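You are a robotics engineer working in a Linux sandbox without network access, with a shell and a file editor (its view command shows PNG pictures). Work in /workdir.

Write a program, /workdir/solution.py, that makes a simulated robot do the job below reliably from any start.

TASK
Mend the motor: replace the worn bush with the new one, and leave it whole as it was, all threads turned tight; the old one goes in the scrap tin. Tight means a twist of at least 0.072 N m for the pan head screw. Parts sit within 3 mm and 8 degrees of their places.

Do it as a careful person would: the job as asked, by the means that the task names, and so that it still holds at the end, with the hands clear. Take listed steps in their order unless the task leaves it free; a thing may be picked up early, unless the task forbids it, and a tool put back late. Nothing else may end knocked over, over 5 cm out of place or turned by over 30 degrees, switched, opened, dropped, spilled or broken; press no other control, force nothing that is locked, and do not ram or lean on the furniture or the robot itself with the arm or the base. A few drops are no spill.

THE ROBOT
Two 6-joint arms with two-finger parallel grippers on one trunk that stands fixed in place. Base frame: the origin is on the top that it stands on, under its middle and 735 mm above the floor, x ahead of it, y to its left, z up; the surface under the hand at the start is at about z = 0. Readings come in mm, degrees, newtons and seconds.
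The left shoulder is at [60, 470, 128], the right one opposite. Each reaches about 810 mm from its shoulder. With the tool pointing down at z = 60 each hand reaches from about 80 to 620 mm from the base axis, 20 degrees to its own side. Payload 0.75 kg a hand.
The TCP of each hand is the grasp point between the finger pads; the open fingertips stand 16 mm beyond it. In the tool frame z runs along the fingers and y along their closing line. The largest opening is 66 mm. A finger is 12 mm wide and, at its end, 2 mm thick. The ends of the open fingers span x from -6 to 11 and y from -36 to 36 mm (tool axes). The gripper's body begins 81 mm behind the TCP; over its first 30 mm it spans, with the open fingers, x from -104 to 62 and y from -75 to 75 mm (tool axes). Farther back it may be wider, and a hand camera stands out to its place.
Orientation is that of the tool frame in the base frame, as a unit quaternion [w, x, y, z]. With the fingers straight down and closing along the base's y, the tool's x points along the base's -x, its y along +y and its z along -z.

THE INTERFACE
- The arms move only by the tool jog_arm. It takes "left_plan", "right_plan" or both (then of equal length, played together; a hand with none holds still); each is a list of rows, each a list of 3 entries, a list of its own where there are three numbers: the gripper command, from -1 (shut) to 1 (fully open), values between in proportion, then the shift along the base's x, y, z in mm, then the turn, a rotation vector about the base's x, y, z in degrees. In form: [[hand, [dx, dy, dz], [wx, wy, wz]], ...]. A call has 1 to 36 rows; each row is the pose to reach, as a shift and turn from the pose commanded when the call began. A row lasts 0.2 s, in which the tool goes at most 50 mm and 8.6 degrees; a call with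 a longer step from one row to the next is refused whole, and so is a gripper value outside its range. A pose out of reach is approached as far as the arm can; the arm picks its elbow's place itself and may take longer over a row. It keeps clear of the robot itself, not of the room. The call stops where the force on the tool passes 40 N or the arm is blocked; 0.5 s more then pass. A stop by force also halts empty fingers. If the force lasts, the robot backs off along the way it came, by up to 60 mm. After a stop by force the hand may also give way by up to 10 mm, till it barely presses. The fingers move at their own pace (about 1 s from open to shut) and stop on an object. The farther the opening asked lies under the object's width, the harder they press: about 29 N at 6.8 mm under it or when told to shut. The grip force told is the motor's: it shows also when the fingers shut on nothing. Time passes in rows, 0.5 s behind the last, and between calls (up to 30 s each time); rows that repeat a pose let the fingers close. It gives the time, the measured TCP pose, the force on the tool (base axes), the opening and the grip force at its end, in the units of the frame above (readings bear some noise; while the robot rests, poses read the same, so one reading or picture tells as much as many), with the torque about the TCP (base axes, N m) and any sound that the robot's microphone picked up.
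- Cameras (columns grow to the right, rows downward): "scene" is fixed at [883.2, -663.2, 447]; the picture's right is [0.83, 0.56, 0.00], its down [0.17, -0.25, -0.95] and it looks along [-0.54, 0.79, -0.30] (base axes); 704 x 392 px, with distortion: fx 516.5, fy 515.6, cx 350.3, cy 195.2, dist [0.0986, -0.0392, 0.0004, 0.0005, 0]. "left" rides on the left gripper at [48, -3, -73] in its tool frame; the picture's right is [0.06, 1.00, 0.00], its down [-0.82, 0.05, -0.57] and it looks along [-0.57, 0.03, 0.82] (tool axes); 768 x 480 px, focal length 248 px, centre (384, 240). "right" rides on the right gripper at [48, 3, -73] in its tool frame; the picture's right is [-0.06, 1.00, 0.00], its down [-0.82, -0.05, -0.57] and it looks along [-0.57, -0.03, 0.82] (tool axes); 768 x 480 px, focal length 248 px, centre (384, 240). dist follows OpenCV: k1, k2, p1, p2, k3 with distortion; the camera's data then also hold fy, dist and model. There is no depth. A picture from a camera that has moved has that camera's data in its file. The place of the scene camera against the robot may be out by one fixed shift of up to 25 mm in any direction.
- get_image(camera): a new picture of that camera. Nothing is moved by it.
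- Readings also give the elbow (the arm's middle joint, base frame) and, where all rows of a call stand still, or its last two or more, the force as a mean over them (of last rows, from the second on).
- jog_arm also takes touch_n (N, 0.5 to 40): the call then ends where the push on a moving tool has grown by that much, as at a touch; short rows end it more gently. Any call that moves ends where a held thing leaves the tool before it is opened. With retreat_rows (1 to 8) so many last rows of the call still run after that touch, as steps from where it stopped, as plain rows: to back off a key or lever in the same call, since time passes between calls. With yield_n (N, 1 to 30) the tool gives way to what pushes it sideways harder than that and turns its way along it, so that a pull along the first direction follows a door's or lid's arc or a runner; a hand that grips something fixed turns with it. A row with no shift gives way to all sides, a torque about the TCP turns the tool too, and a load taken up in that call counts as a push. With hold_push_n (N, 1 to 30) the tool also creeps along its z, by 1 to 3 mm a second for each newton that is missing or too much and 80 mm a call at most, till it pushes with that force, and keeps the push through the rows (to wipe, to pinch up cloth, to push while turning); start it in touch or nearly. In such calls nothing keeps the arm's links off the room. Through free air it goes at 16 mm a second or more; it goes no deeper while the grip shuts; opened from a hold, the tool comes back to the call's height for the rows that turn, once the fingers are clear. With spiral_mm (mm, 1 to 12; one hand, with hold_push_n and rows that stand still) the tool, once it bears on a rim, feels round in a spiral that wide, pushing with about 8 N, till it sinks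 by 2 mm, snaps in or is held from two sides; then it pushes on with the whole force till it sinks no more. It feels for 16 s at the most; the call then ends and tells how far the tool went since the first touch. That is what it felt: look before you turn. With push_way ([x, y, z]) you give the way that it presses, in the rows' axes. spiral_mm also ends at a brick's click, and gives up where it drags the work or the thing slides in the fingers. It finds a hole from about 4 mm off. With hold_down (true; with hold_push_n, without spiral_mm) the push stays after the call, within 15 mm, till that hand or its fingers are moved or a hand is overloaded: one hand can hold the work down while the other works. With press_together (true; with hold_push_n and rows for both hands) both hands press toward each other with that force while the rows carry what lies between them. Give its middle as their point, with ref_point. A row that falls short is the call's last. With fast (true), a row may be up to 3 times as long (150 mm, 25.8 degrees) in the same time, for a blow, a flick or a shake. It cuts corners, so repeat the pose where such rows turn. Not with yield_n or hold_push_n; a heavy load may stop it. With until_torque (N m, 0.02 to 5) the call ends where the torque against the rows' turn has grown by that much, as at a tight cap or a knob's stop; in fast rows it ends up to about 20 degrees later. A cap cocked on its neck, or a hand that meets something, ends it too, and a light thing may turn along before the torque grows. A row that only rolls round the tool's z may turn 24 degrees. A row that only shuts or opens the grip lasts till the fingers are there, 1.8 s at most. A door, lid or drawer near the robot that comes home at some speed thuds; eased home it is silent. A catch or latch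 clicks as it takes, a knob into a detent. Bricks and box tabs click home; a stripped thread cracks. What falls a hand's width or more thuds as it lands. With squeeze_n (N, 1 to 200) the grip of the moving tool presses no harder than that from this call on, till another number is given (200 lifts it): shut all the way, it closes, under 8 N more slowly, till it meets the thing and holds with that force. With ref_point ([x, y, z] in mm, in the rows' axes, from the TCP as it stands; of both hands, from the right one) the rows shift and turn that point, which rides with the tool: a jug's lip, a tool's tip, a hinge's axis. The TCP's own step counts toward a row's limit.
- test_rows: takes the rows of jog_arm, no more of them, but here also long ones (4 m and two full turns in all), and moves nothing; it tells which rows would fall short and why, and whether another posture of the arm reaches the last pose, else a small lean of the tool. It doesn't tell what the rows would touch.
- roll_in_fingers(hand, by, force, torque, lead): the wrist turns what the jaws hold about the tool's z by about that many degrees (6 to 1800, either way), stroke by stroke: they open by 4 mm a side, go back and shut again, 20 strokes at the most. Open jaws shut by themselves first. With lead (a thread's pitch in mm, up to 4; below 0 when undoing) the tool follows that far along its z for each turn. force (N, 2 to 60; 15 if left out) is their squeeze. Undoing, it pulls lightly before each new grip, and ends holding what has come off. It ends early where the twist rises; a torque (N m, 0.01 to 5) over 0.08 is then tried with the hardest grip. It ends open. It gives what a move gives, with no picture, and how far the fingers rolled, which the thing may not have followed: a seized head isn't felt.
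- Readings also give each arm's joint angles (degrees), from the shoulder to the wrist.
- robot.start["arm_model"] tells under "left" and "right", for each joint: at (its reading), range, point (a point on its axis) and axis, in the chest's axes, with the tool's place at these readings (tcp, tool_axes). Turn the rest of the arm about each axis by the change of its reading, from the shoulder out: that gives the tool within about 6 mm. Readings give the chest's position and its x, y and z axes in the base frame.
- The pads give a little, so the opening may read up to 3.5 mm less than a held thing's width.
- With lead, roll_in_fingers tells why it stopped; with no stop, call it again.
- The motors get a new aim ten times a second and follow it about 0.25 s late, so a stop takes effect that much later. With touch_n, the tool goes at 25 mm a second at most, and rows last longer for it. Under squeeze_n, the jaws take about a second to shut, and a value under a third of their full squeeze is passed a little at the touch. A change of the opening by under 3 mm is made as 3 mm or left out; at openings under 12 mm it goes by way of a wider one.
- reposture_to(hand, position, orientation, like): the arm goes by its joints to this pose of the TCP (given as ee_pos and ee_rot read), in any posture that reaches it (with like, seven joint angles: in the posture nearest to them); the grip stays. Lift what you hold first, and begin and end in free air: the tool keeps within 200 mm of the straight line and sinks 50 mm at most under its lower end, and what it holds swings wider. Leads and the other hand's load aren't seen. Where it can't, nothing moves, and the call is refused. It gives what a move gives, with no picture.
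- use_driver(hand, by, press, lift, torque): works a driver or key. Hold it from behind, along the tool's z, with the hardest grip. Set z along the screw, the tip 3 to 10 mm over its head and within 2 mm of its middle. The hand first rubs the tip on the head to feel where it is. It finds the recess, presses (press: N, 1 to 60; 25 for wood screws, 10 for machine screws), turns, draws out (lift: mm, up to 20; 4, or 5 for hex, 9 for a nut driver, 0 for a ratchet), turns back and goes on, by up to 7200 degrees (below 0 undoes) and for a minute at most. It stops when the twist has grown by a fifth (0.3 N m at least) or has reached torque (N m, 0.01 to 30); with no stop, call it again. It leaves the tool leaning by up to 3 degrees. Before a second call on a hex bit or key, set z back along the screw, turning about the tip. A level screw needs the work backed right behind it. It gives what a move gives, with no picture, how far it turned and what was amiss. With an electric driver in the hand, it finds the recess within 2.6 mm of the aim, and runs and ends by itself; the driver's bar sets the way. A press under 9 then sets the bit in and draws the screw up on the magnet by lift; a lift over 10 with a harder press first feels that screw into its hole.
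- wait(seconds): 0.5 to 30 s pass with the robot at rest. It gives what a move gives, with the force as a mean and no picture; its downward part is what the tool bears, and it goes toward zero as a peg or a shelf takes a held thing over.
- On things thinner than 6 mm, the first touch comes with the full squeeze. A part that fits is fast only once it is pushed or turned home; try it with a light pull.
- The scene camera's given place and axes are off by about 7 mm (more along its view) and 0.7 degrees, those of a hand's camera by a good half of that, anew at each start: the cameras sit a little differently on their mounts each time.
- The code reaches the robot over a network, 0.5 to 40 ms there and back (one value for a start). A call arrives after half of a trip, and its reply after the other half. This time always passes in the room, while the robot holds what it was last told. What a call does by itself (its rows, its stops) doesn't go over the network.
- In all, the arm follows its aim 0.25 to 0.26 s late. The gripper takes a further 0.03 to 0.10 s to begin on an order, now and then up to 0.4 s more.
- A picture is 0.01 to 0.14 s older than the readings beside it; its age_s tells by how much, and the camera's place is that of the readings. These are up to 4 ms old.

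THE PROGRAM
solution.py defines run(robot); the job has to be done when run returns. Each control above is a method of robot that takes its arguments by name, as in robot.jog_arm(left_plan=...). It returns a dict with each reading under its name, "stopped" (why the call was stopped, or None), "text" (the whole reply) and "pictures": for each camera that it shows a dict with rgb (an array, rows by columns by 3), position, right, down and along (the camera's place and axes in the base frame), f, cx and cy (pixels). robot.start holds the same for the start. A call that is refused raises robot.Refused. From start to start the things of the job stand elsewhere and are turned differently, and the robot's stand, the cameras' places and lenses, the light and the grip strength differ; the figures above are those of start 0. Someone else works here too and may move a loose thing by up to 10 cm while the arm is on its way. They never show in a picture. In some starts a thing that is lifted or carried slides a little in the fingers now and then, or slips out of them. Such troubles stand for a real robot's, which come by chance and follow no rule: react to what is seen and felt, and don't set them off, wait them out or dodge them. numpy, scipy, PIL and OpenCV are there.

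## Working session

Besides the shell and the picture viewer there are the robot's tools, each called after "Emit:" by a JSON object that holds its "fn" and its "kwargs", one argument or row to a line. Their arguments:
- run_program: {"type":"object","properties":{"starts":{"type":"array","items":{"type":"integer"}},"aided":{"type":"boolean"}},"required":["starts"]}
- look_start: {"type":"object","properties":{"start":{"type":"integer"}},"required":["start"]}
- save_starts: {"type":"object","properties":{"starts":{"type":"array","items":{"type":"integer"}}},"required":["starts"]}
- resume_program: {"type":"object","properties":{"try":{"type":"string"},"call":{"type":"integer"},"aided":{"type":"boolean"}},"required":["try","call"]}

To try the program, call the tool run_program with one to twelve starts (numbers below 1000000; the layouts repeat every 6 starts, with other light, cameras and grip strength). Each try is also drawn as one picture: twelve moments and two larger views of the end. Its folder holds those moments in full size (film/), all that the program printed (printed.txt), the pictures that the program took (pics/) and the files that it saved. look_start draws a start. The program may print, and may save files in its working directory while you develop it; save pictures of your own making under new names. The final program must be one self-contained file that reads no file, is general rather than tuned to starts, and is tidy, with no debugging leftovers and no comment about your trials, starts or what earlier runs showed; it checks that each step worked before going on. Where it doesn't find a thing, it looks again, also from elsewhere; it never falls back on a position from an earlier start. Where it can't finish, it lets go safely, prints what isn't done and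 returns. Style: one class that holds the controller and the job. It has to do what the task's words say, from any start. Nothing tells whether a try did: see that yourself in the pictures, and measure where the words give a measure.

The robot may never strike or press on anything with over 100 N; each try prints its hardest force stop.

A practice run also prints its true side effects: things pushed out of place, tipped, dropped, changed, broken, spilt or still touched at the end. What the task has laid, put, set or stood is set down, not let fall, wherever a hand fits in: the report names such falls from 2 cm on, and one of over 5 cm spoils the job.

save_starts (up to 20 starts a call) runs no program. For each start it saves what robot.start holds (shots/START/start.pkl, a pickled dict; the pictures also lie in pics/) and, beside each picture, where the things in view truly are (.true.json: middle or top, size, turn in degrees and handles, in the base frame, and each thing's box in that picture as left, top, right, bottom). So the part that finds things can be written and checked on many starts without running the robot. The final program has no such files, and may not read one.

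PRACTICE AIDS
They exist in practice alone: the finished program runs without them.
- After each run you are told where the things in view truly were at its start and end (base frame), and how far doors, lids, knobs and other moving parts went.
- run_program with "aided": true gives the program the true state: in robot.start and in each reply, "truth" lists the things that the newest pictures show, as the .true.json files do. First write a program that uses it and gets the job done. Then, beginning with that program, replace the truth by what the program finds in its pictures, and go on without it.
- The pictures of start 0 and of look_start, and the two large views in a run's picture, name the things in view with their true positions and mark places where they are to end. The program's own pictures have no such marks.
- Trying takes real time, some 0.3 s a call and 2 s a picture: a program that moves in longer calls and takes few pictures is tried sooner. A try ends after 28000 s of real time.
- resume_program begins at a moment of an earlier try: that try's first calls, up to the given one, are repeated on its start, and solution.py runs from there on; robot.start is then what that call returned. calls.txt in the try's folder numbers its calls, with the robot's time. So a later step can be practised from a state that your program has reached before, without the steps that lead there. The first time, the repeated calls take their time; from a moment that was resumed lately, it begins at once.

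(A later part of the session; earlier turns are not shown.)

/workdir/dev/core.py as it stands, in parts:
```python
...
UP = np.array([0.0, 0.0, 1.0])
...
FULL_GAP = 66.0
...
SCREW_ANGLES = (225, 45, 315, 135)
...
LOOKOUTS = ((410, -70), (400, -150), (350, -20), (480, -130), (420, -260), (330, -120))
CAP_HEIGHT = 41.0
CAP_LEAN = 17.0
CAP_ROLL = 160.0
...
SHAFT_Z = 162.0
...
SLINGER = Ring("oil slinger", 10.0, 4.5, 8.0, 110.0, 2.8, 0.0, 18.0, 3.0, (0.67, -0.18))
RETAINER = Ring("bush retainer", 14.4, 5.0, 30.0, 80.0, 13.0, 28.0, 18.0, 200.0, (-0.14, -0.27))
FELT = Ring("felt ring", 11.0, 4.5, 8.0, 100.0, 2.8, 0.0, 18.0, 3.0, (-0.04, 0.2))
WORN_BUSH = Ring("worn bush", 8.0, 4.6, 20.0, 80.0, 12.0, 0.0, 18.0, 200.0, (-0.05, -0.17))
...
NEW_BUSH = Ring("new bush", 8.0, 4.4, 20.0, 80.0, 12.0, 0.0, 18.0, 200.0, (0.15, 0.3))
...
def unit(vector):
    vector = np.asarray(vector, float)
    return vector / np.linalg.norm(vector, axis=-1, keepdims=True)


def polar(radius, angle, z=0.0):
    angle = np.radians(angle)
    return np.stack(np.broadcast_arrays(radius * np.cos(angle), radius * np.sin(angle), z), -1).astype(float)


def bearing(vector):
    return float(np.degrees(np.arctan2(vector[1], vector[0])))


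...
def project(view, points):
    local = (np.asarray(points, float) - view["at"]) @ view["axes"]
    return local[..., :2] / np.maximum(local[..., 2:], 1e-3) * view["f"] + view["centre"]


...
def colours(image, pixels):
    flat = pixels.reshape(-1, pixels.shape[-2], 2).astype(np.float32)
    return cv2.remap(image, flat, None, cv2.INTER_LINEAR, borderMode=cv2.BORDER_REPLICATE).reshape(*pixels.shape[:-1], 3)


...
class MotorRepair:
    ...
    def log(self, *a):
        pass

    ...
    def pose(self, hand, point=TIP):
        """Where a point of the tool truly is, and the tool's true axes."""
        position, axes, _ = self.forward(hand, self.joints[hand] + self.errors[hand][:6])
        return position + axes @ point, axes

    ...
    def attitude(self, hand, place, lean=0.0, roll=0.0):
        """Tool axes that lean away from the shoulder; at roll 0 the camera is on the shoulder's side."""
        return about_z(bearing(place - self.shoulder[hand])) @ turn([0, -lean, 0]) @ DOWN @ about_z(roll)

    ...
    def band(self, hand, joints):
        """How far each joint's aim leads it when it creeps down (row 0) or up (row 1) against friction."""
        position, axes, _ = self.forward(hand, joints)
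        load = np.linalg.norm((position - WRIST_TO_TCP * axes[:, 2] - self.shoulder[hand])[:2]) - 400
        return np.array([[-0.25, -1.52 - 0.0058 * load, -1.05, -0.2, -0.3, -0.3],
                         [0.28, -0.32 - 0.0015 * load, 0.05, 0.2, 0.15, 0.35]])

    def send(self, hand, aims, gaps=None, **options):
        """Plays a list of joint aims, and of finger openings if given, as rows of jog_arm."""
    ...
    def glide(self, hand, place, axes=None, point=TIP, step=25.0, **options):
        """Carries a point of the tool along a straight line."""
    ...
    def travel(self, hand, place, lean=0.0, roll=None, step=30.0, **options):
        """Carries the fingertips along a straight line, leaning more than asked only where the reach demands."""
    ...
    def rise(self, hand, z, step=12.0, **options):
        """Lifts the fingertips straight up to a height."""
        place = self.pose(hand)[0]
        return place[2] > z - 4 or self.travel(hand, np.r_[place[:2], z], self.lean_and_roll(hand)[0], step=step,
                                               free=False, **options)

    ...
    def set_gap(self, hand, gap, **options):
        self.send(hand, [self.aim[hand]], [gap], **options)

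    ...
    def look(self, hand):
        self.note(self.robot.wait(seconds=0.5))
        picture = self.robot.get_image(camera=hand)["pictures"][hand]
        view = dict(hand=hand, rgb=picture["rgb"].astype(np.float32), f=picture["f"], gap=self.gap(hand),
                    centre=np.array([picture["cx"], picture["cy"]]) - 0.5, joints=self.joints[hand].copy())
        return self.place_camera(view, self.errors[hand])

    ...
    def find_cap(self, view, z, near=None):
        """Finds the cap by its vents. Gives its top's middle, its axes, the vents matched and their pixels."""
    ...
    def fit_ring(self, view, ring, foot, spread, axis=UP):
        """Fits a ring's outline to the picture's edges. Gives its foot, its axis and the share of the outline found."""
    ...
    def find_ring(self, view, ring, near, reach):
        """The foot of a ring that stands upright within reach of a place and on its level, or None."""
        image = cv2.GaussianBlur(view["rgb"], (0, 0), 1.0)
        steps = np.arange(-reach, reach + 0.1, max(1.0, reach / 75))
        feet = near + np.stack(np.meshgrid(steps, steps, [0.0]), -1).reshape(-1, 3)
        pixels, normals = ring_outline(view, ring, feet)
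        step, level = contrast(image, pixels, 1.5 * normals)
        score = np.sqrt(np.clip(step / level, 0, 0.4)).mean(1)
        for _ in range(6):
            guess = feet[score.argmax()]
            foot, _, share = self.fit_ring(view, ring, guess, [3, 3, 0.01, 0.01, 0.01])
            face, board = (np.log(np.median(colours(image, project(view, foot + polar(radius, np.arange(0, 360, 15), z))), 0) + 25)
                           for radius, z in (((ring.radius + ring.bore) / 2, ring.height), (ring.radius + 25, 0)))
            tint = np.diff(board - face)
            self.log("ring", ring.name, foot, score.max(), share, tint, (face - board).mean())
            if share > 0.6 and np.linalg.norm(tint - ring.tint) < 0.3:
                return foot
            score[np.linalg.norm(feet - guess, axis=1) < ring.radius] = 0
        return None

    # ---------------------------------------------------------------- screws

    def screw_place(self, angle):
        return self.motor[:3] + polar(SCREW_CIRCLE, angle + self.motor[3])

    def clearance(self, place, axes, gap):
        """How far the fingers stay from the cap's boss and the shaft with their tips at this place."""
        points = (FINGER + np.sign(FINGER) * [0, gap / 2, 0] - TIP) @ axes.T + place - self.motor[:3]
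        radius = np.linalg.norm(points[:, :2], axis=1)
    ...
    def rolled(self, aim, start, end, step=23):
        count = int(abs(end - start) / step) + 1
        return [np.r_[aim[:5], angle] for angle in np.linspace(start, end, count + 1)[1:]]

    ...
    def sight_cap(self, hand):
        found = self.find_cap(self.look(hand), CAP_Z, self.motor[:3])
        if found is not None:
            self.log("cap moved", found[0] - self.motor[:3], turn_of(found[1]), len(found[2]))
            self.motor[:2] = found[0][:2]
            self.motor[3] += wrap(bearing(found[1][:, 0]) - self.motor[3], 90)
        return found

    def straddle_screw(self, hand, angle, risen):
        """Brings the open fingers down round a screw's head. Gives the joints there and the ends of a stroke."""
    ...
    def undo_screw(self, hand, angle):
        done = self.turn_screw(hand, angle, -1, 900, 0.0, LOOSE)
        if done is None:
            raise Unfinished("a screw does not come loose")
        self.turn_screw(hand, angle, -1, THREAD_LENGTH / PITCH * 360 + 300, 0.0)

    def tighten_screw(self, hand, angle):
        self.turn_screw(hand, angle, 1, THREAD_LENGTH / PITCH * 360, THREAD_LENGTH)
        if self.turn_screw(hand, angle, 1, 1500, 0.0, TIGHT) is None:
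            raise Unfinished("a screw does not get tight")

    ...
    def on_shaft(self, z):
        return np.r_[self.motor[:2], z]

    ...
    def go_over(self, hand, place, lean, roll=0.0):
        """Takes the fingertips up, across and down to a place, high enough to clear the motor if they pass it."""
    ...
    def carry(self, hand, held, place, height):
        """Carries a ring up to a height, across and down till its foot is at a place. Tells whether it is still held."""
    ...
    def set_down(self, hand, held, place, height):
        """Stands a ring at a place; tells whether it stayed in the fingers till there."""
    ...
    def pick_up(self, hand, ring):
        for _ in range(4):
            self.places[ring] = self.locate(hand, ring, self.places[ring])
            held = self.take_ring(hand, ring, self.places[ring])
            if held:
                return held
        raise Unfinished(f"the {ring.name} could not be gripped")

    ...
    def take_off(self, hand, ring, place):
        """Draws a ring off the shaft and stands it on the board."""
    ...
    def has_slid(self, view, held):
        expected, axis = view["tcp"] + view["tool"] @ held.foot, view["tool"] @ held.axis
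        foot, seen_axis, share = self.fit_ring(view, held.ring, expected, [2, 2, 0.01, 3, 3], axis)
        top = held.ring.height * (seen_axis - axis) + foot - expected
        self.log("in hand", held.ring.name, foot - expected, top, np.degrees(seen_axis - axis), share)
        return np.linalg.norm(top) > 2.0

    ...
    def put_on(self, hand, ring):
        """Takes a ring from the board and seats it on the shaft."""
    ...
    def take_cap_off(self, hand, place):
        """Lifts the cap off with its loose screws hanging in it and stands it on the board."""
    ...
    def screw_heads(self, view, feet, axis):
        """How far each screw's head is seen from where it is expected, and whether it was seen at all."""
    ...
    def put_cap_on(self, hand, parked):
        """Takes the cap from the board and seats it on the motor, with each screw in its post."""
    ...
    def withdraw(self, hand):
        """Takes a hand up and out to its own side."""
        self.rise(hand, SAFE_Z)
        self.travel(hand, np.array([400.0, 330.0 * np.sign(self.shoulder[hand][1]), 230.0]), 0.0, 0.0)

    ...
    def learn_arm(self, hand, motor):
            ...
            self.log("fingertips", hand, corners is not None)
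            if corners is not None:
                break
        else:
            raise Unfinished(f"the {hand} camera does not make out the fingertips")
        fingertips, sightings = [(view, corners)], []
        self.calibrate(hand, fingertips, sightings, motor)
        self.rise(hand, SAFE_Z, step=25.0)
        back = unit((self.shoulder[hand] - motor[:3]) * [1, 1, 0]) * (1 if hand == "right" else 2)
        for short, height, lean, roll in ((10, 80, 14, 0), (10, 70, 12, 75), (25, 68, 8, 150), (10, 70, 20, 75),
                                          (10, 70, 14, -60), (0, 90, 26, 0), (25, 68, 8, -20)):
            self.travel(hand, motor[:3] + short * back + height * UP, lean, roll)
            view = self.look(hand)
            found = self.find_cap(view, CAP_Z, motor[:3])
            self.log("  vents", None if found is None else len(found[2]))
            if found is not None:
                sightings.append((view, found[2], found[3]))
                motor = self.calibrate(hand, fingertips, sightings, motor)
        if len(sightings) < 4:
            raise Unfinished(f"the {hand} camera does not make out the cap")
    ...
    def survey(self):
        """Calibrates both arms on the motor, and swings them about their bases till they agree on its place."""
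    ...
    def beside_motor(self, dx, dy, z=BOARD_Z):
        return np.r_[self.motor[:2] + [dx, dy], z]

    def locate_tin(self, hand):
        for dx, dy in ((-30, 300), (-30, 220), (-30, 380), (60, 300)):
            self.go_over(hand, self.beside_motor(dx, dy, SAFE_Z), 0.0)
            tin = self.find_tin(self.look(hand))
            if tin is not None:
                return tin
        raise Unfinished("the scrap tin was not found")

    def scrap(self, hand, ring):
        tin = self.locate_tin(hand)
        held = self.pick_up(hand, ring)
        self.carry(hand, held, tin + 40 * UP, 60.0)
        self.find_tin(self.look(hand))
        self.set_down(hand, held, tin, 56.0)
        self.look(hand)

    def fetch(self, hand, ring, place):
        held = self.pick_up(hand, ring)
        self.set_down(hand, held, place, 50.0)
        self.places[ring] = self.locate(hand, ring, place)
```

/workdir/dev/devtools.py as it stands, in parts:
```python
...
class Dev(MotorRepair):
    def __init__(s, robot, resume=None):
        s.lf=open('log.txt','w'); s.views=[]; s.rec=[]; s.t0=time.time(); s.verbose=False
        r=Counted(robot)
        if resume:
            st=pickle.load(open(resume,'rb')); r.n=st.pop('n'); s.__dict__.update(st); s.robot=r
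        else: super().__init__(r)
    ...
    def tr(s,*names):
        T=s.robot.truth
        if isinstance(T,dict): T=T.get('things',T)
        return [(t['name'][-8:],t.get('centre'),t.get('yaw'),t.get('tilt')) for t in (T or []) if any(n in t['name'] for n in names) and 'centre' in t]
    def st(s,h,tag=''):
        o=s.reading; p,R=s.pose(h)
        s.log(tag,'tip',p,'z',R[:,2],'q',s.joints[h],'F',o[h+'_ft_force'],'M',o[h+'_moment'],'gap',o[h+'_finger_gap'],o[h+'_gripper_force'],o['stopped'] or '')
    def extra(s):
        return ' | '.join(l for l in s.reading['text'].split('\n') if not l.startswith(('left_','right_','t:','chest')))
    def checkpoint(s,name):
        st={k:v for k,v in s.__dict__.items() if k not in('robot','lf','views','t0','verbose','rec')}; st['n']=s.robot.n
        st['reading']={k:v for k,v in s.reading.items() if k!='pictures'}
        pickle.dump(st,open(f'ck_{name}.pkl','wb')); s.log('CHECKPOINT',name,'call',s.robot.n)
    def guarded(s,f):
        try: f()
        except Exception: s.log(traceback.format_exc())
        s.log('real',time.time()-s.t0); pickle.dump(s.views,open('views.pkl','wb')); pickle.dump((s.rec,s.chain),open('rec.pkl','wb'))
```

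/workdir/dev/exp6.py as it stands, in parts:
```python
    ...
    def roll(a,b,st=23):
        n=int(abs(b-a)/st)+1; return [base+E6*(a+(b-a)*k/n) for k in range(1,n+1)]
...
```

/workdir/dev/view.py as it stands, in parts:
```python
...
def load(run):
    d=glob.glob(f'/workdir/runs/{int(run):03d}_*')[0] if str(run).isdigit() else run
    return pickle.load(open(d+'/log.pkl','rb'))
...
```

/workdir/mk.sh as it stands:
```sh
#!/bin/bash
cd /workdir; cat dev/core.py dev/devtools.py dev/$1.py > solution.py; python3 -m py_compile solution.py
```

```bash
cd /workdir; python3 - <<'EOF'
s=open('dev/core.py').read()
i=s.index("        for _ in range(6):\n            guess = feet"); j=s.index("    # ---------------------------------------------------------------- screws")
s=s[:i]+'''        for other, place in self.places.items():
            if other != ring:
                score[np.linalg.norm(feet - place, axis=1) < 25] = 0
        for _ in range(4):
            guess = feet[score.argmax()]
            foot, _, share = self.fit_ring(view, ring, guess, [3, 3, 0.01, 0.01, 0.01])
            facing = bearing(view["at"] - foot) + np.arange(-50, 51, 10)
            wall, board = (np.log(np.median(colours(image, project(view, foot + polar(radius, angles, z))), 0) + 25)
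                           for radius, angles, z in ((ring.radius, facing, ring.height / 2), (ring.radius + 25, np.arange(0, 360, 15), 0)))
            self.log("ring", ring.name, foot, score.max(), share, np.diff(board - wall), (wall - board).mean())
            if share > 0.75 and score.max() > 0.5:
                return foot
            score[np.linalg.norm(feet - guess, axis=1) < ring.radius] = 0
        return None

'''+s[j:]
open('dev/core.py','w').write(s)
EOF
cat > dev/exp21.py <<'EOF'

def run(robot):
    s=Dev(robot); s.guarded(lambda: go(s))
def touch(s,h,p):
    s.set_gap(h,0); s.go_over(h,p+20*UP,18); ax=s.attitude(h,p,18); pt=np.array([8.1,0,16])
    s.glide(h,p-7*UP,ax,pt,step=2,free=False); s.log('TOUCH',h,s.pose(h,pt)[0],s.reading[h+'_ft_force'],s.reading[h+'_gripper_force'])
    s.touches.append((h,s.joints[h].copy())); s.rise(h,60); s.set_gap(h,66)
def go(s):
    s.touches=[]
    s.survey(); s.checkpoint('cal')
    for h in ('right','left'):
        back=unit((s.shoulder[h]-s.motor[:3])*[1,1,0])
        for sh,z,l in ((120,130,20),(150,90,40),(110,70,25),(-20,70,33)):
            if h=='left': sh+=30
            s.travel(h,s.motor[:3]+sh*back+z*UP,l,0); v=s.look(h); f=s.find_cap(v,115,s.motor[:3]); s.log('FAR',h,f and (f[0]-s.motor[:3],len(f[2])))
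        for p in ([(-50,-215),(-95,95)] if h=='right' else [(-95,95),(50,200)]): touch(s,h,s.beside_motor(*p))
        s.withdraw(h)
    pickle.dump(s.touches,open('touch.pkl','wb'))
    s.places[NEW_BUSH]=s.beside_motor(50,150)
    s.log(s.locate_tin('left'),s.tr('tin'))
    s.fetch('left',NEW_BUSH,s.beside_motor(-95,95)); s.log(s.tr('bush'))
    s.withdraw('left')
    held=s.pick_up('right',NEW_BUSH); s.set_down('right',held,s.beside_motor(-55,-150),SHAFT_Z+14)
    s.places[NEW_BUSH]=s.beside_motor(-55,-150)
    held=s.pick_up('right',NEW_BUSH); s.carry('right',held,s.on_shaft(176),176); s.has_slid(s.look('right'),held); s.set_down('right',held,s.beside_motor(-95,95),SHAFT_Z+14)
    s.places[NEW_BUSH]=s.beside_motor(-95,95)
    s.withdraw('right')
    s.scrap('left',NEW_BUSH); s.log(s.tr('bush','tin'))
    s.withdraw('left')
EOF
./mk.sh exp21
```

```text
(no output)
```

Emit:
{"fn": "run_program", "kwargs": {
  "starts": [3],
  "aided": true
}}

```text
start 3: the program ran to its end; ended at 290 s after 228 calls; force stops 0; side effects: none; picture: runs/036_start3/film.png
truly, at the start (base frame, mm): new bush middle [480.0, 100.0, 22.0], turned 90.0 degrees; vented end cap middle [430.0, -50.0, 104.0], turned 90.0 degrees; pan head screw middle [405.0, -75.0, 110.0], turned 90.0 degrees; pan head screw middle [455.0, -75.0, 110.0], turned 90.0 degrees; pan head screw middle [455.0, -24.0, 110.0], turned 90.0 degrees; scrap tin top [390.0, 250.0, 16.0], turned 90.0 degrees; motor leaflet middle [180.0, -73.0, 133.0], turned 88.0 degrees; customer motor middle [415.0, -50.0, 87.0], turned 90.0 degrees; scrap tin middle [390.0, 250.0, 23.0], turned 90.0 degrees; motor service board middle [460.0, -50.0, 19.0], turned 90.0 degrees; service screwdriver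 middle [560.0, 240.0, 27.0], turned -90.0 degrees
truly, at the end (base frame, mm): new bush middle [390.0, 249.0, 26.0], turned 98.0 degrees; vented end cap middle [430.0, -50.0, 104.0], turned 90.0 degrees; pan head screw middle [405.0, -75.0, 110.0], turned 90.0 degrees; pan head screw middle [456.0, -75.0, 110.0], turned 90.0 degrees; pan head screw middle [455.0, -24.0, 110.0], turned 90.0 degrees; scrap tin top [390.0, 250.0, 16.0], turned 90.0 degrees; scrap tin middle [390.0, 250.0, 23.0], turned 90.0 degrees; service screwdriver middle [560.0, 240.0, 27.0], turned -90.0 degrees; customer motor middle [415.0, -50.0, 87.0], turned 90.0 degrees; motor leaflet middle [180.0, -73.0, 133.0], turned 88.0 degrees; motor service board middle [460.0, -50.0, 19.0], turned 90.0 degrees
```

```bash
cd /workdir; ./L 200 | grep -v "settled\|vents" | tail -n +7
```

```text
[61 79s] calib left [ 0.   -0.13  0.53  1.16 -1.43  1.4  -1.6  -0.48  4.7   0.04 -0.33 -0.37] [430.01 -54.14 115.    -0.53] 1.49 0.22
[64 82s] calib left [ 0.02 -0.1   0.48  1.02 -1.43  1.58 -1.54 -0.63  4.72 -0.03 -0.36 -0.4 ] [430.53 -54.01 115.    -0.33] 1.66 0.23
[66 86s] SURVEY [0.99 1.28] [439.53 -47.68 115.     0.46]
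[66 86s] CHECKPOINT cal call 66
[69 89s] FAR right (array([ 0.38, -0.44, -0.25]), 41)
[72 91s] FAR right (array([ 0.89, -0.6 , -0.25]), 23)
[75 93s] FAR right (array([0.34, 0.  , 0.13]), 37)
[78 96s] FAR right (array([-0.12,  0.13,  0.31]), 28)
[83 106s] TOUCH right [ 389.6  -261.48   12.59] [-8.0, -5.2, 17.4] 23.6
[90 119s] TOUCH right [346.82  51.41  13.15] [-4.5, -4.8, 5.7] 24.0
[97 132s] FAR left (array([-0.55,  0.21, -0.27]), 38)
[100 134s] FAR left (array([-0.91,  1.48, -0.15]), 25)
[103 136s] FAR left (array([-0.59,  1.04, -0.09]), 34)
[106 139s] FAR left (array([-0.22,  0.69,  0.16]), 40)
[111 148s] TOUCH left [346.26  42.59  12.2 ] [-3.6, 5.9, 6.7] 25.5
[118 158s] TOUCH left [487.8  153.29  11.54] [-4.7, 3.9, 11.5] 25.3
[126 169s] tin? [395.11 252.37] [ 88. 110.] 9334.0
[126 169s] [395.11 252.37  16.  ] [('crap tin', [390.0, 250.0, 23.0], 90.0, 0)]
[131 173s] ring new bush [487.08 104.99  12.  ] 0.6 0.93 [0.19 0.42] -0.63
[138 180s] took new bush [ 7.5  -0.   27.54] [ 7.8   0.01 27.44] 0.8 14.7 32.4
[142 186s] set down new bush [-0.94 -0.48  0.42] [-1.6, 2.5, 8.5]
[148 192s] ring new bush [343.84  46.72  12.  ] 0.6 0.95 [0.21 0.41] -0.54
[148 192s] [('new bush', [336.0, 44.0, 22.0], 75.0, 0)]
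[155 204s] ring new bush [344.15  46.08  12.  ] 0.55 0.93 [0.15 0.33] -0.26
[164 212s] took new bush [ 6.21 -0.   28.13] [ 5.16 -0.03 28.47] 0.87 14.7 32.9
[168 222s] set down new bush [ 2.12 -0.91 -0.8 ] [-3.3, -3.2, 11.4]
[174 227s] ring new bush [ 385.17 -199.94   12.  ] 0.5 0.96 [0.17 0.43] -0.44
[174 227s] ring new bush [ 376.57 -204.66   12.  ] 0.36 0.53 [-0.01 -0.01] -0.03
[174 227s] ring new bush [ 369.22 -200.56   12.  ] 0.32 0.44 [-0.01 -0.01] -0.1
[174 227s] ring new bush [ 392.79 -197.96   12.  ] 0.3 0.47 [0.08 0.28] -0.29
[177 229s] ring new bush [ 384.98 -200.6    12.  ] 0.56 0.98 [0.14 0.18] -0.44
[180 232s] ring new bush [ 385.69 -199.77   12.  ] 0.52 0.98 [0.19 0.44] -0.48
[187 238s] took new bush [ 6.53 -0.   27.61] [ 6.28 -0.03 27.69] 0.84 14.7 32.6
[191 244s] in hand new bush [-0.02  0.05 -0.  ] [-0.12 -0.18 -0.  ] [-0.29 -0.66 -0.  ] 0.89
[194 250s] set down new bush [1.93 0.39 0.83] [-1.6, -2.7, 5.5]
[202 262s] tin? [395.37 252.44] [ 88. 108.] 9422.0
[207 266s] ring new bush [346.3   47.89  12.  ] 0.6 0.98 [0.19 0.42] -0.56
[215 274s] took new bush [ 6.73  0.   27.35] [ 6.54  0.15 27.41] 0.67 14.7 33.2
[220 280s] tin? [397.87 264.72] [82. 84.] 4172.0
[222 282s] set down new bush [-0.05 -0.21 -0.96] [-1.1, 0.7, 5.7]
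[226 285s] [('new bush', [390.0, 249.0, 26.0], 98.0, 0), ('retainer', [430.0, -50.0, 95.0], 90.0, 0), ('crap tin', [390.0, 250.0, 23.0], 90.0, 0)]
[228 290s] real 172.19
```

```bash
cd /workdir; python3 - <<'EOF'
s=open('dev/core.py').read()
def rep(a,b):
    global s
    assert s.count(a)==1,(s.count(a),a)
    s=s.replace(a,b)
rep("if share > 0.75 and score.max() > 0.5:","if share > 0.78 and score.max() > 0.4:")
rep("""        for short, height, lean, roll in ((10, 80, 14, 0), (10, 70, 12, 75), (25, 68, 8, 150), (10, 70, 20, 75),
                                          (10, 70, 14, -60), (0, 90, 26, 0), (25, 68, 8, -20)):
""","""        for short, height, lean, roll in CAP_VIEWS[hand]:
""")
rep("""        back = unit((self.shoulder[hand] - motor[:3]) * [1, 1, 0]) * (1 if hand == "right" else 2)
""","""        back = unit((self.shoulder[hand] - motor[:3]) * [1, 1, 0])
""")
rep("CAP_HEIGHT = 41.0\n","""# Places of the fingertips for calibration: short of the cap, height over it, lean and roll.
CAP_VIEWS = {"right": ((10, 80, 14, 0), (10, 70, 12, 75), (25, 68, 8, 150), (0, 68, 17, 160), (10, 70, 20, 75),
                       (10, 70, 14, -60), (-10, 70, 30, 0), (110, 70, 25, 0), (25, 68, 8, -20)),
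             "left": ((20, 80, 14, 0), (20, 70, 12, 75), (50, 68, 8, 150), (20, 70, 14, -60), (10, 70, 33, 0), (140, 70, 25, 0))}
CAP_HEIGHT = 41.0
""")
rep("""        self.set_down(hand, held, tin, 56.0)
        self.look(hand)
""","""        self.set_down(hand, held, tin, 56.0)
        del self.places[ring]
        self.set_gap(hand, FULL_GAP)
        self.go_over(hand, tin + 70 * UP, ring.lean)
        self.find_ring(self.look(hand), ring, tin, 20)
""")
open('dev/core.py','w').write(s)
EOF
cat > dev/full.py <<'EOF'

RESUME=None
def run(robot):
    s=Dev(robot,RESUME); s.guarded(lambda: go(s))
def T(s,*n):
    return [(t['name'][-8:],t['centre'],t['tilt']) for t in s.robot.truth or [] if any(k in t['name'] for k in n) and 'centre' in t]
def go(s):
    R,L='right','left'
    def undo(a): s.undo_screw(R,a)
    def capoff(): s.parked=s.take_cap_off(R,s.beside_motor(50,-230))
    def swap():
        s.withdraw(R); s.places[NEW_BUSH]=s.beside_motor(50,150); s.scrap(L,WORN_BUSH); s.fetch(L,NEW_BUSH,s.beside_motor(-95,95)); s.withdraw(L)
    def end(): s.rise(R,180); s.go_over(R,s.on_shaft(185),12,0); s.sight_cap(R); s.withdraw(R)
    steps=[('cal',s.survey)]+[(f'u{a}',lambda a=a: undo(a)) for a in SCREW_ANGLES]+[('capoff',capoff)]
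    steps+=[('off%d'%i,lambda r=r,p=p: s.take_off(R,r,s.beside_motor(*p))) for i,(r,p) in enumerate(((SLINGER,(-55,-150)),(RETAINER,(-45,-215)),(FELT,(-55,-280)),(WORN_BUSH,(-95,95))))]
    steps+=[('swap',swap)]+[('on%d'%i,lambda r=r: s.put_on(R,r)) for i,r in enumerate((NEW_BUSH,FELT,RETAINER,SLINGER))]
    steps+=[('capon',lambda: s.put_cap_on(R,s.parked))]+[(f't{a}',lambda a=a: s.tighten_screw(R,a)) for a in SCREW_ANGLES]+[('end',end)]
    if not hasattr(s,'step'): s.step=0
    while s.step<len(steps):
        name,f=steps[s.step]; f(); s.step+=1; s.checkpoint(name)
        s.log('TRUTH',T(s,'head','cap','customer') if name[0] in 'cute' else T(s,'bush','felt','retainer','slinger','customer'))
EOF
python3 - <<'EOF'
s=open('/workdir/dev/devtools.py').read()
s=s.replace("""    def st(s,h,tag=''):""","""    def screw_heads(s,view,feet,axis):
        s.log('true heads',[(t['centre'],t['tilt']) for t in s.robot.truth or [] if ('head' in t['name'] or 'cap' in t['name']) and 'centre' in t]); return super().screw_heads(view,feet,axis)
    def st(s,h,tag=''):""")
s=s.replace("""        pickle.dump(st,open(f'ck_{name}.pkl','wb'))""","""        st={k:({kk.name:vv for kk,vv in v.items()} if k=='places' else v) for k,v in st.items()}
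        pickle.dump(st,open(f'ck_{name}.pkl','wb'))""")
s=s.replace("s.__dict__.update(st); s.robot=r","s.__dict__.update(st); s.robot=r; s.places={q:st.get('places',{})[q.name] for q in (SLINGER,FELT,RETAINER,WORN_BUSH,NEW_BUSH) if q.name in st.get('places',{})}")
open('/workdir/dev/devtools.py','w').write(s)
EOF
./mk.sh full
```

```text
(no output)
```

Emit:
{"fn": "run_program", "kwargs": {
  "starts": [1,3,8,10],
  "aided": true
}}

```text
start 1: the program ran to its end; ended at 227 s after 114 calls; force stops 0; side effects: mo screw3 is still touched; mo motor is still touched; picture: runs/037_start1/film.png
truly, at the start (base frame, mm): new bush middle [480.0, 100.0, 22.0], turned 90.0 degrees; vented end cap middle [430.0, -50.0, 104.0], turned 90.0 degrees; pan head screw middle [405.0, -25.0, 110.0], turned 90.0 degrees; pan head screw middle [405.0, -75.0, 110.0], turned 90.0 degrees; pan head screw middle [455.0, -75.0, 110.0], turned 90.0 degrees; pan head screw middle [455.0, -25.0, 110.0], turned 90.0 degrees; scrap tin top [390.0, 250.0, 16.0], turned 90.0 degrees; motor leaflet middle [164.0, -117.0, 133.0], turned 90.0 degrees; customer motor middle [415.0, -50.0, 87.0], turned 90.0 degrees; scrap tin middle [390.0, 250.0, 23.0], turned 90.0 degrees; motor service board middle [460.0, -50.0, 19.0], turned 90.0 degrees; service screwdriver middle [560.0, 240.0, 27.0], turned -90.0 degrees
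truly, at the end (base frame, mm): new bush middle [480.0, 100.0, 22.0], turned 90.0 degrees; oil slinger middle [427.0, -50.0, 114.0], turned 90.0 degrees; vented end cap middle [427.0, -50.0, 104.0], turned 90.0 degrees; pan head screw middle [401.0, -25.0, 110.0], turned 90.0 degrees; pan head screw middle [402.0, -76.0, 115.0], turned -79.0 degrees; pan head screw middle [453.0, -75.0, 110.0], turned 90.0 degrees; pan head screw middle [452.0, -24.0, 110.0], turned 96.0 degrees; scrap tin top [390.0, 250.0, 16.0], turned 90.0 degrees; customer motor middle [412.0, -50.0, 87.0], turned 90.0 degrees; motor service board middle [460.0, -50.0, 19.0], turned 90.0 degrees; scrap tin middle [390.0, 250.0, 23.0], turned 90.0 degrees; service screwdriver middle [560.0, 240.0, 27.0], turned -90.0 degrees; motor leaflet middle [164.0, -117.0, 133.0], turned 90.0 degrees

start 3: the program ran to its end; ended at 376 s after 260 calls; force stops 0; side effects: none; picture: runs/037_start3/film.png
truly, at the start (base frame, mm): new bush middle [480.0, 100.0, 22.0], turned 90.0 degrees; vented end cap middle [430.0, -50.0, 104.0], turned 90.0 degrees; pan head screw middle [405.0, -75.0, 110.0], turned 90.0 degrees; pan head screw middle [455.0, -75.0, 110.0], turned 90.0 degrees; pan head screw middle [455.0, -24.0, 110.0], turned 90.0 degrees; scrap tin top [390.0, 250.0, 16.0], turned 90.0 degrees; motor leaflet middle [180.0, -73.0, 133.0], turned 88.0 degrees; customer motor middle [415.0, -50.0, 87.0], turned 90.0 degrees; scrap tin middle [390.0, 250.0, 23.0], turned 90.0 degrees; motor service board middle [460.0, -50.0, 19.0], turned 90.0 degrees; service screwdriver middle [560.0, 240.0, 27.0], turned -90.0 degrees
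truly, at the end (base frame, mm): new bush middle [480.0, 100.0, 22.0], turned 90.0 degrees; oil slinger middle [426.0, -50.0, 114.0], turned 94.0 degrees; vented end cap middle [426.0, -51.0, 104.0], turned 89.0 degrees; pan head screw middle [401.0, -25.0, 110.0], turned 89.0 degrees; pan head screw middle [401.0, -76.0, 115.0], turned 138.0 degrees; pan head screw middle [451.0, -76.0, 110.0], turned 89.0 degrees; pan head screw middle [452.0, -26.0, 110.0], turned 90.0 degrees; scrap tin top [390.0, 250.0, 16.0], turned 90.0 degrees; customer motor middle [411.0, -50.0, 87.0], turned 89.0 degrees; motor service board middle [460.0, -50.0, 19.0], turned 90.0 degrees; scrap tin middle [390.0, 250.0, 23.0], turned 90.0 degrees; motor leaflet middle [180.0, -73.0, 133.0], turned 88.0 degrees; service screwdriver middle [560.0, 240.0, 27.0], turned -90.0 degrees

start 8: the program ran to its end; ended at 392 s after 255 calls; force stops 0; side effects: none; picture: runs/037_start8/film.png
truly, at the start (base frame, mm): new bush middle [480.0, 100.0, 22.0], turned 90.0 degrees; oil slinger middle [430.0, -50.0, 114.0], turned 90.0 degrees; vented end cap middle [430.0, -50.0, 104.0], turned 90.0 degrees; bush retainer middle [430.0, -50.0, 95.0], turned 90.0 degrees; pan head screw middle [405.0, -75.0, 110.0], turned 90.0 degrees; pan head screw middle [455.0, -75.0, 110.0], turned 90.0 degrees; pan head screw middle [455.0, -25.0, 110.0], turned 90.0 degrees; scrap tin top [390.0, 250.0, 16.0], turned 90.0 degrees; motor leaflet middle [175.0, -35.0, 133.0], turned 88.0 degrees; customer motor middle [415.0, -50.0, 87.0], turned 90.0 degrees; scrap tin middle [390.0, 250.0, 23.0], turned 90.0 degrees; motor service board middle [460.0, -50.0, 19.0], turned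 90.0 degrees; service screwdriver middle [560.0, 240.0, 27.0], turned -90.0 degrees
truly, at the end (base frame, mm): new bush middle [480.0, 100.0, 22.0], turned 90.0 degrees; oil slinger middle [426.0, -49.0, 114.0], turned 95.0 degrees; vented end cap middle [427.0, -50.0, 104.0], turned 90.0 degrees; bush retainer middle [427.0, -50.0, 95.0], turned 90.0 degrees; pan head screw middle [401.0, -24.0, 110.0], turned 90.0 degrees; pan head screw middle [401.0, -75.0, 115.0], turned -41.0 degrees; pan head screw middle [452.0, -75.0, 110.0], turned 90.0 degrees; pan head screw middle [452.0, -24.0, 110.0], turned 90.0 degrees; scrap tin top [390.0, 250.0, 16.0], turned 90.0 degrees; customer motor middle [412.0, -50.0, 87.0], turned 90.0 degrees; motor service board middle [460.0, -50.0, 19.0], turned 90.0 degrees; scrap tin middle [390.0, 250.0, 23.0], turned 90.0 degrees; service screwdriver middle [560.0, 240.0, 27.0], turned -90.0 degrees; motor leaflet middle [175.0, -35.0, 133.0], turned 88.0 degrees

start 10: the program ran to its end; ended at 411 s after 285 calls; force stops 0; side effects: none; picture: runs/037_start10/film.png
truly, at the start (base frame, mm): new bush middle [480.0, 100.0, 22.0], turned 90.0 degrees; oil slinger middle [430.0, -50.0, 114.0], turned 90.0 degrees; vented end cap middle [430.0, -50.0, 104.0], turned 90.0 degrees; bush retainer middle [430.0, -50.0, 95.0], turned 90.0 degrees; pan head screw middle [405.0, -24.0, 110.0], turned 90.0 degrees; pan head screw middle [405.0, -75.0, 110.0], turned 90.0 degrees; pan head screw middle [455.0, -75.0, 110.0], turned 90.0 degrees; pan head screw middle [455.0, -24.0, 110.0], turned 90.0 degrees; scrap tin top [390.0, 250.0, 16.0], turned 90.0 degrees; customer motor middle [415.0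, -50.0, 87.0], turned 90.0 degrees; motor leaflet middle [167.0, -18.0, 133.0], turned 88.0 degrees; scrap tin middle [390.0, 250.0, 23.0], turned 90.0 degrees; motor service board middle [460.0, -50.0, 19.0], turned 90.0 degrees; service screwdriver middle [560.0, 240.0, 27.0], turned -90.0 degrees
truly, at the end (base frame, mm): new bush middle [480.0, 100.0, 22.0], turned 90.0 degrees; oil slinger middle [426.0, -50.0, 114.0], turned 99.0 degrees; vented end cap middle [426.0, -51.0, 104.0], turned 89.0 degrees; pan head screw middle [401.0, -25.0, 110.0], turned 89.0 degrees; pan head screw middle [400.0, -76.0, 115.0], turned 121.0 degrees; pan head screw middle [451.0, -77.0, 110.0], turned 89.0 degrees; pan head screw middle [452.0, -26.0, 110.0], turned 89.0 degrees; scrap tin top [390.0, 250.0, 16.0], turned 90.0 degrees; customer motor middle [411.0, -50.0, 87.0], turned 89.0 degrees; motor service board middle [460.0, -50.0, 19.0], turned 90.0 degrees; scrap tin middle [390.0, 250.0, 23.0], turned 90.0 degrees; service screwdriver middle [560.0, 240.0, 27.0], turned -90.0 degrees; motor leaflet middle [167.0, -18.0, 133.0], turned 88.0 degrees
```

```bash
cd /workdir; for s in 1 3; do echo == $s; grep -v "] view\|settled" runs/037_start$s/log.txt | sed -n '/CHECKPOINT cal/,$p' | cut -c1-170 | head -48; done
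```

```text
== 1
[65 87s] CHECKPOINT cal call 65
[65 87s] TRUTH [(' end cap', [430.0, -50.0, 104.0], 0), ('ad screw', [405.0, -25.0, 110.0], 0), ('ad screw', [405.0, -75.0, 110.0], 0), ('ad screw', [455.0, -75.0, 110.0]
[69 92s] cap moved [ 0.55 -0.04 -0.07] [-0.32  0.18  1.03] 26
[73 97s] screw 225 [407.99 -68.22 115.  ] 0.0 [-76.59  83.41] [-0.98  0.47  1.3 ]
[75 106s] torque 0.04 False -159.75 1.01 7.5
[82 114s] screw 225 [407.99 -68.22 115.  ] 0.0 [-76.59  83.41] [0.66 0.1  0.51]
[101 209s] CHECKPOINT u225 call 101
[101 209s] TRUTH [(' end cap', [427.0, -50.0, 104.0], 0), ('ad screw', [401.0, -25.0, 110.0], 0), ('ad screw', [402.0, -76.0, 115.0], 0), ('ad screw', [453.0, -75.0, 110.
[106 218s] cap moved [-3.66  0.26 -0.02] [ 0.16 -0.02  1.54] 29
[110 223s] screw 45 [454.09 -15.91 115.  ] 12.0 [133.41 173.41] [-0.13  1.19  1.75]
[112 226s] STOP stopped in row 3 (right hand): the torque grew by the amount asked; the commanded pose is now the measured one
[113 227s] torque 0.04 True -14.26 -0.05 7.5
[113 227s] Traceback (most recent call last):
  File "solution.py", line 1175, in guarded
    try: f()
         ~^^
  File "solution.py", line 1181, in <lambda>
    s=Dev(robot,RESUME); s.guarded(lambda: go(s))
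                                           ~~^^^
  File "solution.py", line 1197, in go
    name,f=steps[s.step]; f(); s.step+=1; s.checkpoint(name)
                          ~^^
  File "solution.py", line 1191, in <lambda>
    steps=[('cal',s.survey)]+[(f'u{a}',lambda a=a: undo(a)) for a in SCREW_ANGLES]+[('capoff',capoff)]
                                                   ~~~~^^^
  File "solution.py", line 1186, in undo
    def undo(a): s.undo_screw(R,a)
                 ~~~~~~~~~~~~^^^^^
  File "solution.py", line 705, in undo_screw
    done = self.turn_screw(hand, angle, -1, 900, 0.0, LOOSE)
  File "solution.py", line 692, in turn_screw
    if not self.send(hand, aims + [closing], gaps):
           ~~~~~~~~~^^^^^^^^^^^^^^^^^^^^^^^^^^^^^^
  File "solution.py", line 1153, in send
    q0=s.joints[hand].copy(); a0=s.aim[hand].copy(); ok=super().send(hand,aims,gaps,**o); r=s.reading
                                                        ~~~~~~~~~~~~^^^^^^^^^^^^^^^^^^^^
  File "solution.py", line 260, in send
    reply = self.note(self.robot.jog_arm(**{hand + "_plan": rows}, **options))
                      ~~~~~~~~~~~~~~~~~~^^^^^^^^^^^^^^^^^^^^^^^^^^^^^^^^^^^^^
  File "solution.py", line 1138, in g
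    o=f(**kw); s.n+=1
    return self._answer()
           ~~~~~~~~~~~~^^
Refused: row 1 steps farther than a row can; nothing moved

== 3
[69 89s] CHECKPOINT cal call 69
[69 89s] TRUTH [(' end cap', [430.0, -50.0, 104.0], 0), ('ad screw', [405.0, -24.0, 110.0], 0), ('ad screw', [405.0, -75.0, 110.0], 0), ('ad screw', [455.0, -75.0, 110.0]
[73 94s] cap moved [ 0.07  0.16 -0.19] [-0.37  0.09  0.7 ] 25
[78 99s] screw 225 [414.06 -72.97 115.  ] 0.0 [-77.62  82.38] [ 0.82 -1.15  3.32]
[80 109s] torque 0.04 False -159.17 2.02 7.5
[87 116s] screw 225 [414.06 -72.97 115.  ] 0.0 [-77.62  82.38] [ 0.7  -0.69  0.32]
[106 210s] CHECKPOINT u225 call 106
[106 210s] TRUTH [(' end cap', [427.0, -49.0, 104.0], 0), ('ad screw', [401.0, -24.0, 110.0], 0), ('ad screw', [402.0, -75.0, 115.0], 0), ('ad screw', [453.0, -74.0, 110.
[111 218s] cap moved [-3.42  1.32 -0.67] [0.29 0.07 1.42] 23
[114 222s] screw 45 [460.6  -19.81 115.  ] 12.25 [-170.12 -127.62] [ 0.82 -0.1   3.  ]
[115 225s] miss 0 top 2.5 [ 6.71 -5.29  2.69] 0.0 24.3
[116 227s] miss 0 top 2.5 [ 6.64 -6.71  1.81] 0.0 24.9
[122 232s] cap moved [-0.41 -0.75 -0.4 ] [ 0.29 -0.28  1.  ] 20
[128 237s] screw 45 [460.37 -20.73 115.  ] 11.75 [-170.12 -125.12] [ 1.41 -0.03  2.25]
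[129 239s] miss 0 top 2.5 [ 7.23 -7.04  1.92] 0.0 26.1
[130 241s] miss 0 top 2.5 [ 7.47 -7.11  1.43] 0.0 26.0
[136 246s] cap moved [-0.13  0.03 -0.55] [-0.13 -0.05  0.64] 17
[141 250s] screw 45 [460.41 -20.86 115.  ] 11.75 [-170.12 -125.12] [-0.18 -0.37  1.87]
[142 252s] miss 0 top 2.5 [ 6.4  -4.7   4.14] 0.0 26.0
[143 255s] miss 0 top 2.5 [ 6.65 -5.32  2.71] 0.0 26.0
[149 259s] cap moved [-0.27 -0.83 -0.4 ] [-0.12 -0.23 -0.34] 21
[152 262s] screw 45 [460.57 -22.13 115.  ] 11.5 [-170.12 -125.12] [ 0.38 -0.04  1.84]
[153 264s] miss 0 top 2.5 [ 6.78 -7.87  0.63] 0.0 25.2
[154 266s] miss 0 top 2.5 [ 6.94 -8.17  0.57] 0.0 26.2
[160 271s] cap moved [-0.06 -0.08 -0.4 ] [ 0.24 -0.33 -0.17] 16
[166 277s] screw 45 [460.44 -22.14 115.  ] 11.5 [-170.12 -125.12] [-0.51  0.26  3.38]
[167 280s] miss 0 top 2.5 [ 6.38 -5.13  3.6 ] 0.0 23.4
[168 282s] miss 0 top 2.5 [ 6.85 -7.52  0.99] 0.0 26.1
[174 286s] cap moved [ 0.15  0.34 -0.68] [-0.28 -0.11  0.89] 13
[179 290s] cap moved [ 0.23  0.29 -0.26] [-0.22 -0.47  0.86] 28
[185 297s] screw 45 [460.35 -21.04 115.  ] 11.5 [-170.12 -125.12] [-0.92  0.25  2.3 ]
[186 299s] miss 0 top 2.5 [ 7.02 -7.39  0.98] 0.0 25.9
[187 301s] miss 0 top 2.5 [ 6.7  -8.55  1.37] 0.0 22.5
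[193 306s] cap moved [-0.11 -0.24 -0.6 ] [-0.21 -0.42  0.66] 21
[202 315s] screw 45 [460.33 -21.37 115.  ] 11.5 [-170.12 -125.12] [0.37 1.12 3.12]
[203 317s] miss 0 top 2.5 [ 7.09 -5.75  1.73] 0.0 26.1
[204 319s] miss 0 top 2.5 [ 7.93 -6.81  0.46] 0.0 25.4
[210 324s] cap moved [-0.19 -0.   -0.27] [-0.22 -0.42  0.66] 20
[217 330s] screw 45 [460.14 -21.38 115.  ] 11.5 [-170.12 -125.12] [0.7  0.89 2.56]
[218 333s] miss 0 top 2.5 [ 7.67 -7.51  0.85] 0.0 25.6
[219 335s] miss 0 top 2.5 [ 6.99 -7.81  1.99] 0.0 26.4
[225 339s] cap moved [-0.2  -0.26 -0.5 ] [-0.3  -0.28  0.47] 22
[238 351s] screw 45 [460.03 -21.72 115.  ] 11.5 [-170.12 -125.12] [1.61 0.14 4.06]
[239 354s] miss 0 top 2.5 [ 7.99 -6.11  0.82] 0.0 25.9
[240 356s] miss 0 top 2.5 [ 6.74 -4.31  3.5 ] 0.0 26.0
[246 360s] cap moved [-0.03 -0.1  -0.27] [-0.06 -0.37  0.31] 24
[252 366s] screw 45 [460.07 -21.89 115.  ] 11.5 [-170.12 -125.12] [-0.2  -1.91  2.82]
[253 369s] miss 0 top 2.5 [ 5.71 -6.26  4.3 ] 0.0 25.8
```

```bash
cd /workdir; python3 - <<'EOF'
import pickle,numpy as np
np.set_printoptions(precision=2,suppress=True,linewidth=200)
rec,chain=pickle.load(open('/workdir/runs/037_start3/rec.pkl','rb'))
for r in rec:
    if 107<=r['n']<=119: print(r['n'],'a0',r['a0'],'aim',r['aims'][-1],'q',r['q'],r['F'],r['M'],len(r['aims']))
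EOF
grep -h "screw 45" runs/037_start*/log.txt | awk '{print $1,$8,$9,$10,$11,$12}' | head -3;  for s in 8 10; do grep -A3 -m1 "screw 45" runs/037_start$s/log.txt | cut -c1-150; done
```

```text
107 a0 [46.73 36.3  50.59  2.75 94.83  2.46] aim [46.73 36.3  50.59  2.75 94.83  2.46] q [46.85 37.36 51.08  2.81 94.9   2.31] [0.2, 0.7, 0.2] [-0.08, -0.03, 0.08] 1
108 a0 [46.73 36.3  50.59  2.75 94.83  2.46] aim [ 46.73  39.37  34.72   2.77 107.68   2.45] q [ 46.73  39.66  35.98   2.92 107.51   2.4 ] [-5.5, -5.7, -2.7] [-0.03, -0.06, 0.03] 5
109 a0 [ 46.73  39.37  34.72   2.77 107.68   2.45] aim [  46.1    41.96   31.91    2.52   90.2  -149.06] q [  46.4    42.68   32.42    2.38   90.55 -148.5 ] [-5.2, -4.8, -1.7] [0.03, 0.01, -0.05] 24
112 a0 [  46.1    41.96   31.91    2.52   90.2  -149.06] aim [  47.12   45.98   34.74    3.1    90.   -149.17] q [  47.03   46.63   35.04    2.89   90.42 -148.91] [-3.5, -3.6, -0.6] [0.02, -0.07, -0.09] 5
113 a0 [  47.12   45.98   34.74    3.1    90.   -149.17] aim [  46.68   45.07   34.05    2.99   90.28 -148.9 ] q [  46.74   46.8    34.14    3.01   90.65 -148.89] [-2.1, -1.4, -1.9] [0.01, -0.02, -0.01] 2
114 a0 [  46.68   45.07   34.05    2.99   90.28 -148.9 ] aim [  47.04   43.71   36.9     2.69   87.96 -148.39] q [  46.87   45.86   37.3     2.49   88.01 -148.5 ] [5.8, 5.7, 1.5] [-0.01, -0.01, 0.06] 3
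115 a0 [  47.04   43.71   36.9     2.69   87.96 -148.39] aim [  46.73   45.11   36.91    2.9    88.36 -127.54] q [  46.13   45.87   37.34    2.49   87.96 -127.88] [3.5, 0.4, 2.4] [-0.06, 0.08, 0.04] 8
116 a0 [  46.73   45.11   36.91    2.9    88.36 -127.54] aim [  46.73   45.11   36.91    2.9    88.36 -127.54] q [  46.01   45.89   37.41    2.59   88.2  -127.89] [1.2, -0.8, 1.7] [-0.01, 0.04, 0.05] 8
117 a0 [  46.73   45.11   36.91    2.9    88.36 -127.54] aim [  46.73   45.11   36.91    2.9    88.36 -127.54] q [  45.97   45.88   37.33    2.79   88.44 -127.89] [2.1, -0.1, 2.3] [-0.02, 0.03, 0.07] 1
118 a0 [  46.73   45.11   36.91    2.9    88.36 -127.54] aim [  46.73   45.11   36.91    2.9    88.36 -148.79] q [  46.     45.86   37.15    2.8    88.16 -148.1 ] [1.9, 1.4, 4.7] [0.01, 0.03, -0.04] 1
119 a0 [  46.73   45.11   36.91    2.9    88.36 -148.79] aim [  46.73   45.11   36.91    2.9    88.36 -148.79] q [  46.08   45.97   36.91    2.9    88.83 -148.72] [-4.2, -4.7, 1.1] [0.0, -0.08, -0.05] 1
[110 ] 12.0 [133.41 173.41] [-0.13
[115 ] 10.0 [-176.04 -118.54] [-0.62
[138 ] 9.5 [-176.04 -118.54] [0.34
[131 245s] screw 45 [458.49 -21.68 115.  ] 11.25 [-171.12 -123.62] [-0.21  1.41  3.14]
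[132 247s] miss 0 top 2.5 [ 7.94 -6.19  1.56] 0.0 25.8
[133 249s] miss 0 top 2.5 [ 7.88 -5.73  1.9 ] 0.0 25.6
[139 254s] view 22 right tip [461.44 -22.17 144.53] gap 19.1
[115 226s] screw 45 [454.59 -27.15 115.  ] 10.0 [-176.04 -118.54] [-0.62 -1.63  1.3 ]
[116 229s] miss 0 top 2.5 [ 6.9  -8.89  0.99] 0.0 23.6
[117 231s] miss 0 top 2.5 [ 6.35 -9.11  1.54] 0.0 25.8
[123 236s] view 20 right tip [463.5  -37.38 135.96] gap 19.0
```

```bash
cd /workdir; cat > dev/exp22.py <<'EOF'

def run(robot):
    s=Dev(robot,'/workdir/runs/037_start3/ck_u225.pkl'); s.guarded(lambda: go(s))
def go(s):
    h='right'
    q,ends,lean=s.straddle_screw(h,45,0); s.st(h,'in'); s.look(h)
    rest=q+(s.band(h,q)+s.band_shift[h]).mean(0); s.log(rest,ends)
    s.set_gap(h,15); s.st(h,'gap'); 
    for a in (q[5],q[5]+8,q[5]+15,ends[1],q[5],q[5]-10,ends[0],q[5]):
        s.send(h,[np.r_[rest[:5],s.aim[h][5]]]+s.rolled(rest,s.aim[h][5],a)); s.st(h,'roll'); s.log(s.extra()[:200],s.tr('customer'))
        if a in ends: s.look(h)
EOF
./mk.sh exp22
```

```text
(no output)
```

Emit:
{"fn": "resume_program", "kwargs": {
  "try": "037_start3",
  "call": 106,
  "aided": true
}}

```text
start 3: the program ran to its end; ended at 234 s after 24 calls; force stops 0; side effects: none; picture: runs/038_start3/film.png
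truly, at the start (base frame, mm): new bush middle [480.0, 100.0, 22.0], turned 90.0 degrees; vented end cap middle [430.0, -50.0, 104.0], turned 90.0 degrees; pan head screw middle [405.0, -75.0, 110.0], turned 90.0 degrees; pan head screw middle [455.0, -75.0, 110.0], turned 90.0 degrees; pan head screw middle [455.0, -24.0, 110.0], turned 90.0 degrees; scrap tin top [390.0, 250.0, 16.0], turned 90.0 degrees; motor leaflet middle [180.0, -73.0, 133.0], turned 88.0 degrees; customer motor middle [415.0, -50.0, 87.0], turned 90.0 degrees; scrap tin middle [390.0, 250.0, 23.0], turned 90.0 degrees; motor service board middle [460.0, -50.0, 19.0], turned 90.0 degrees; service screwdriver middle [560.0, 240.0, 27.0], turned -90.0 degrees
truly, at the end (base frame, mm): new bush middle [480.0, 100.0, 22.0], turned 90.0 degrees; oil slinger middle [427.0, -49.0, 114.0], turned 96.0 degrees; vented end cap middle [427.0, -49.0, 104.0], turned 91.0 degrees; pan head screw middle [401.0, -24.0, 110.0], turned 91.0 degrees; pan head screw middle [402.0, -75.0, 115.0], turned 140.0 degrees; pan head screw middle [453.0, -74.0, 110.0], turned 91.0 degrees; pan head screw middle [452.0, -23.0, 110.0], turned 91.0 degrees; scrap tin top [390.0, 250.0, 16.0], turned 90.0 degrees; customer motor middle [412.0, -49.0, 87.0], turned 91.0 degrees; motor service board middle [460.0, -50.0, 19.0], turned 90.0 degrees; scrap tin middle [390.0, 250.0, 23.0], turned 90.0 degrees; motor leaflet middle [180.0, -73.0, 133.0], turned 88.0 degrees; service screwdriver middle [560.0, 240.0, 27.0], turned -90.0 degrees
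```

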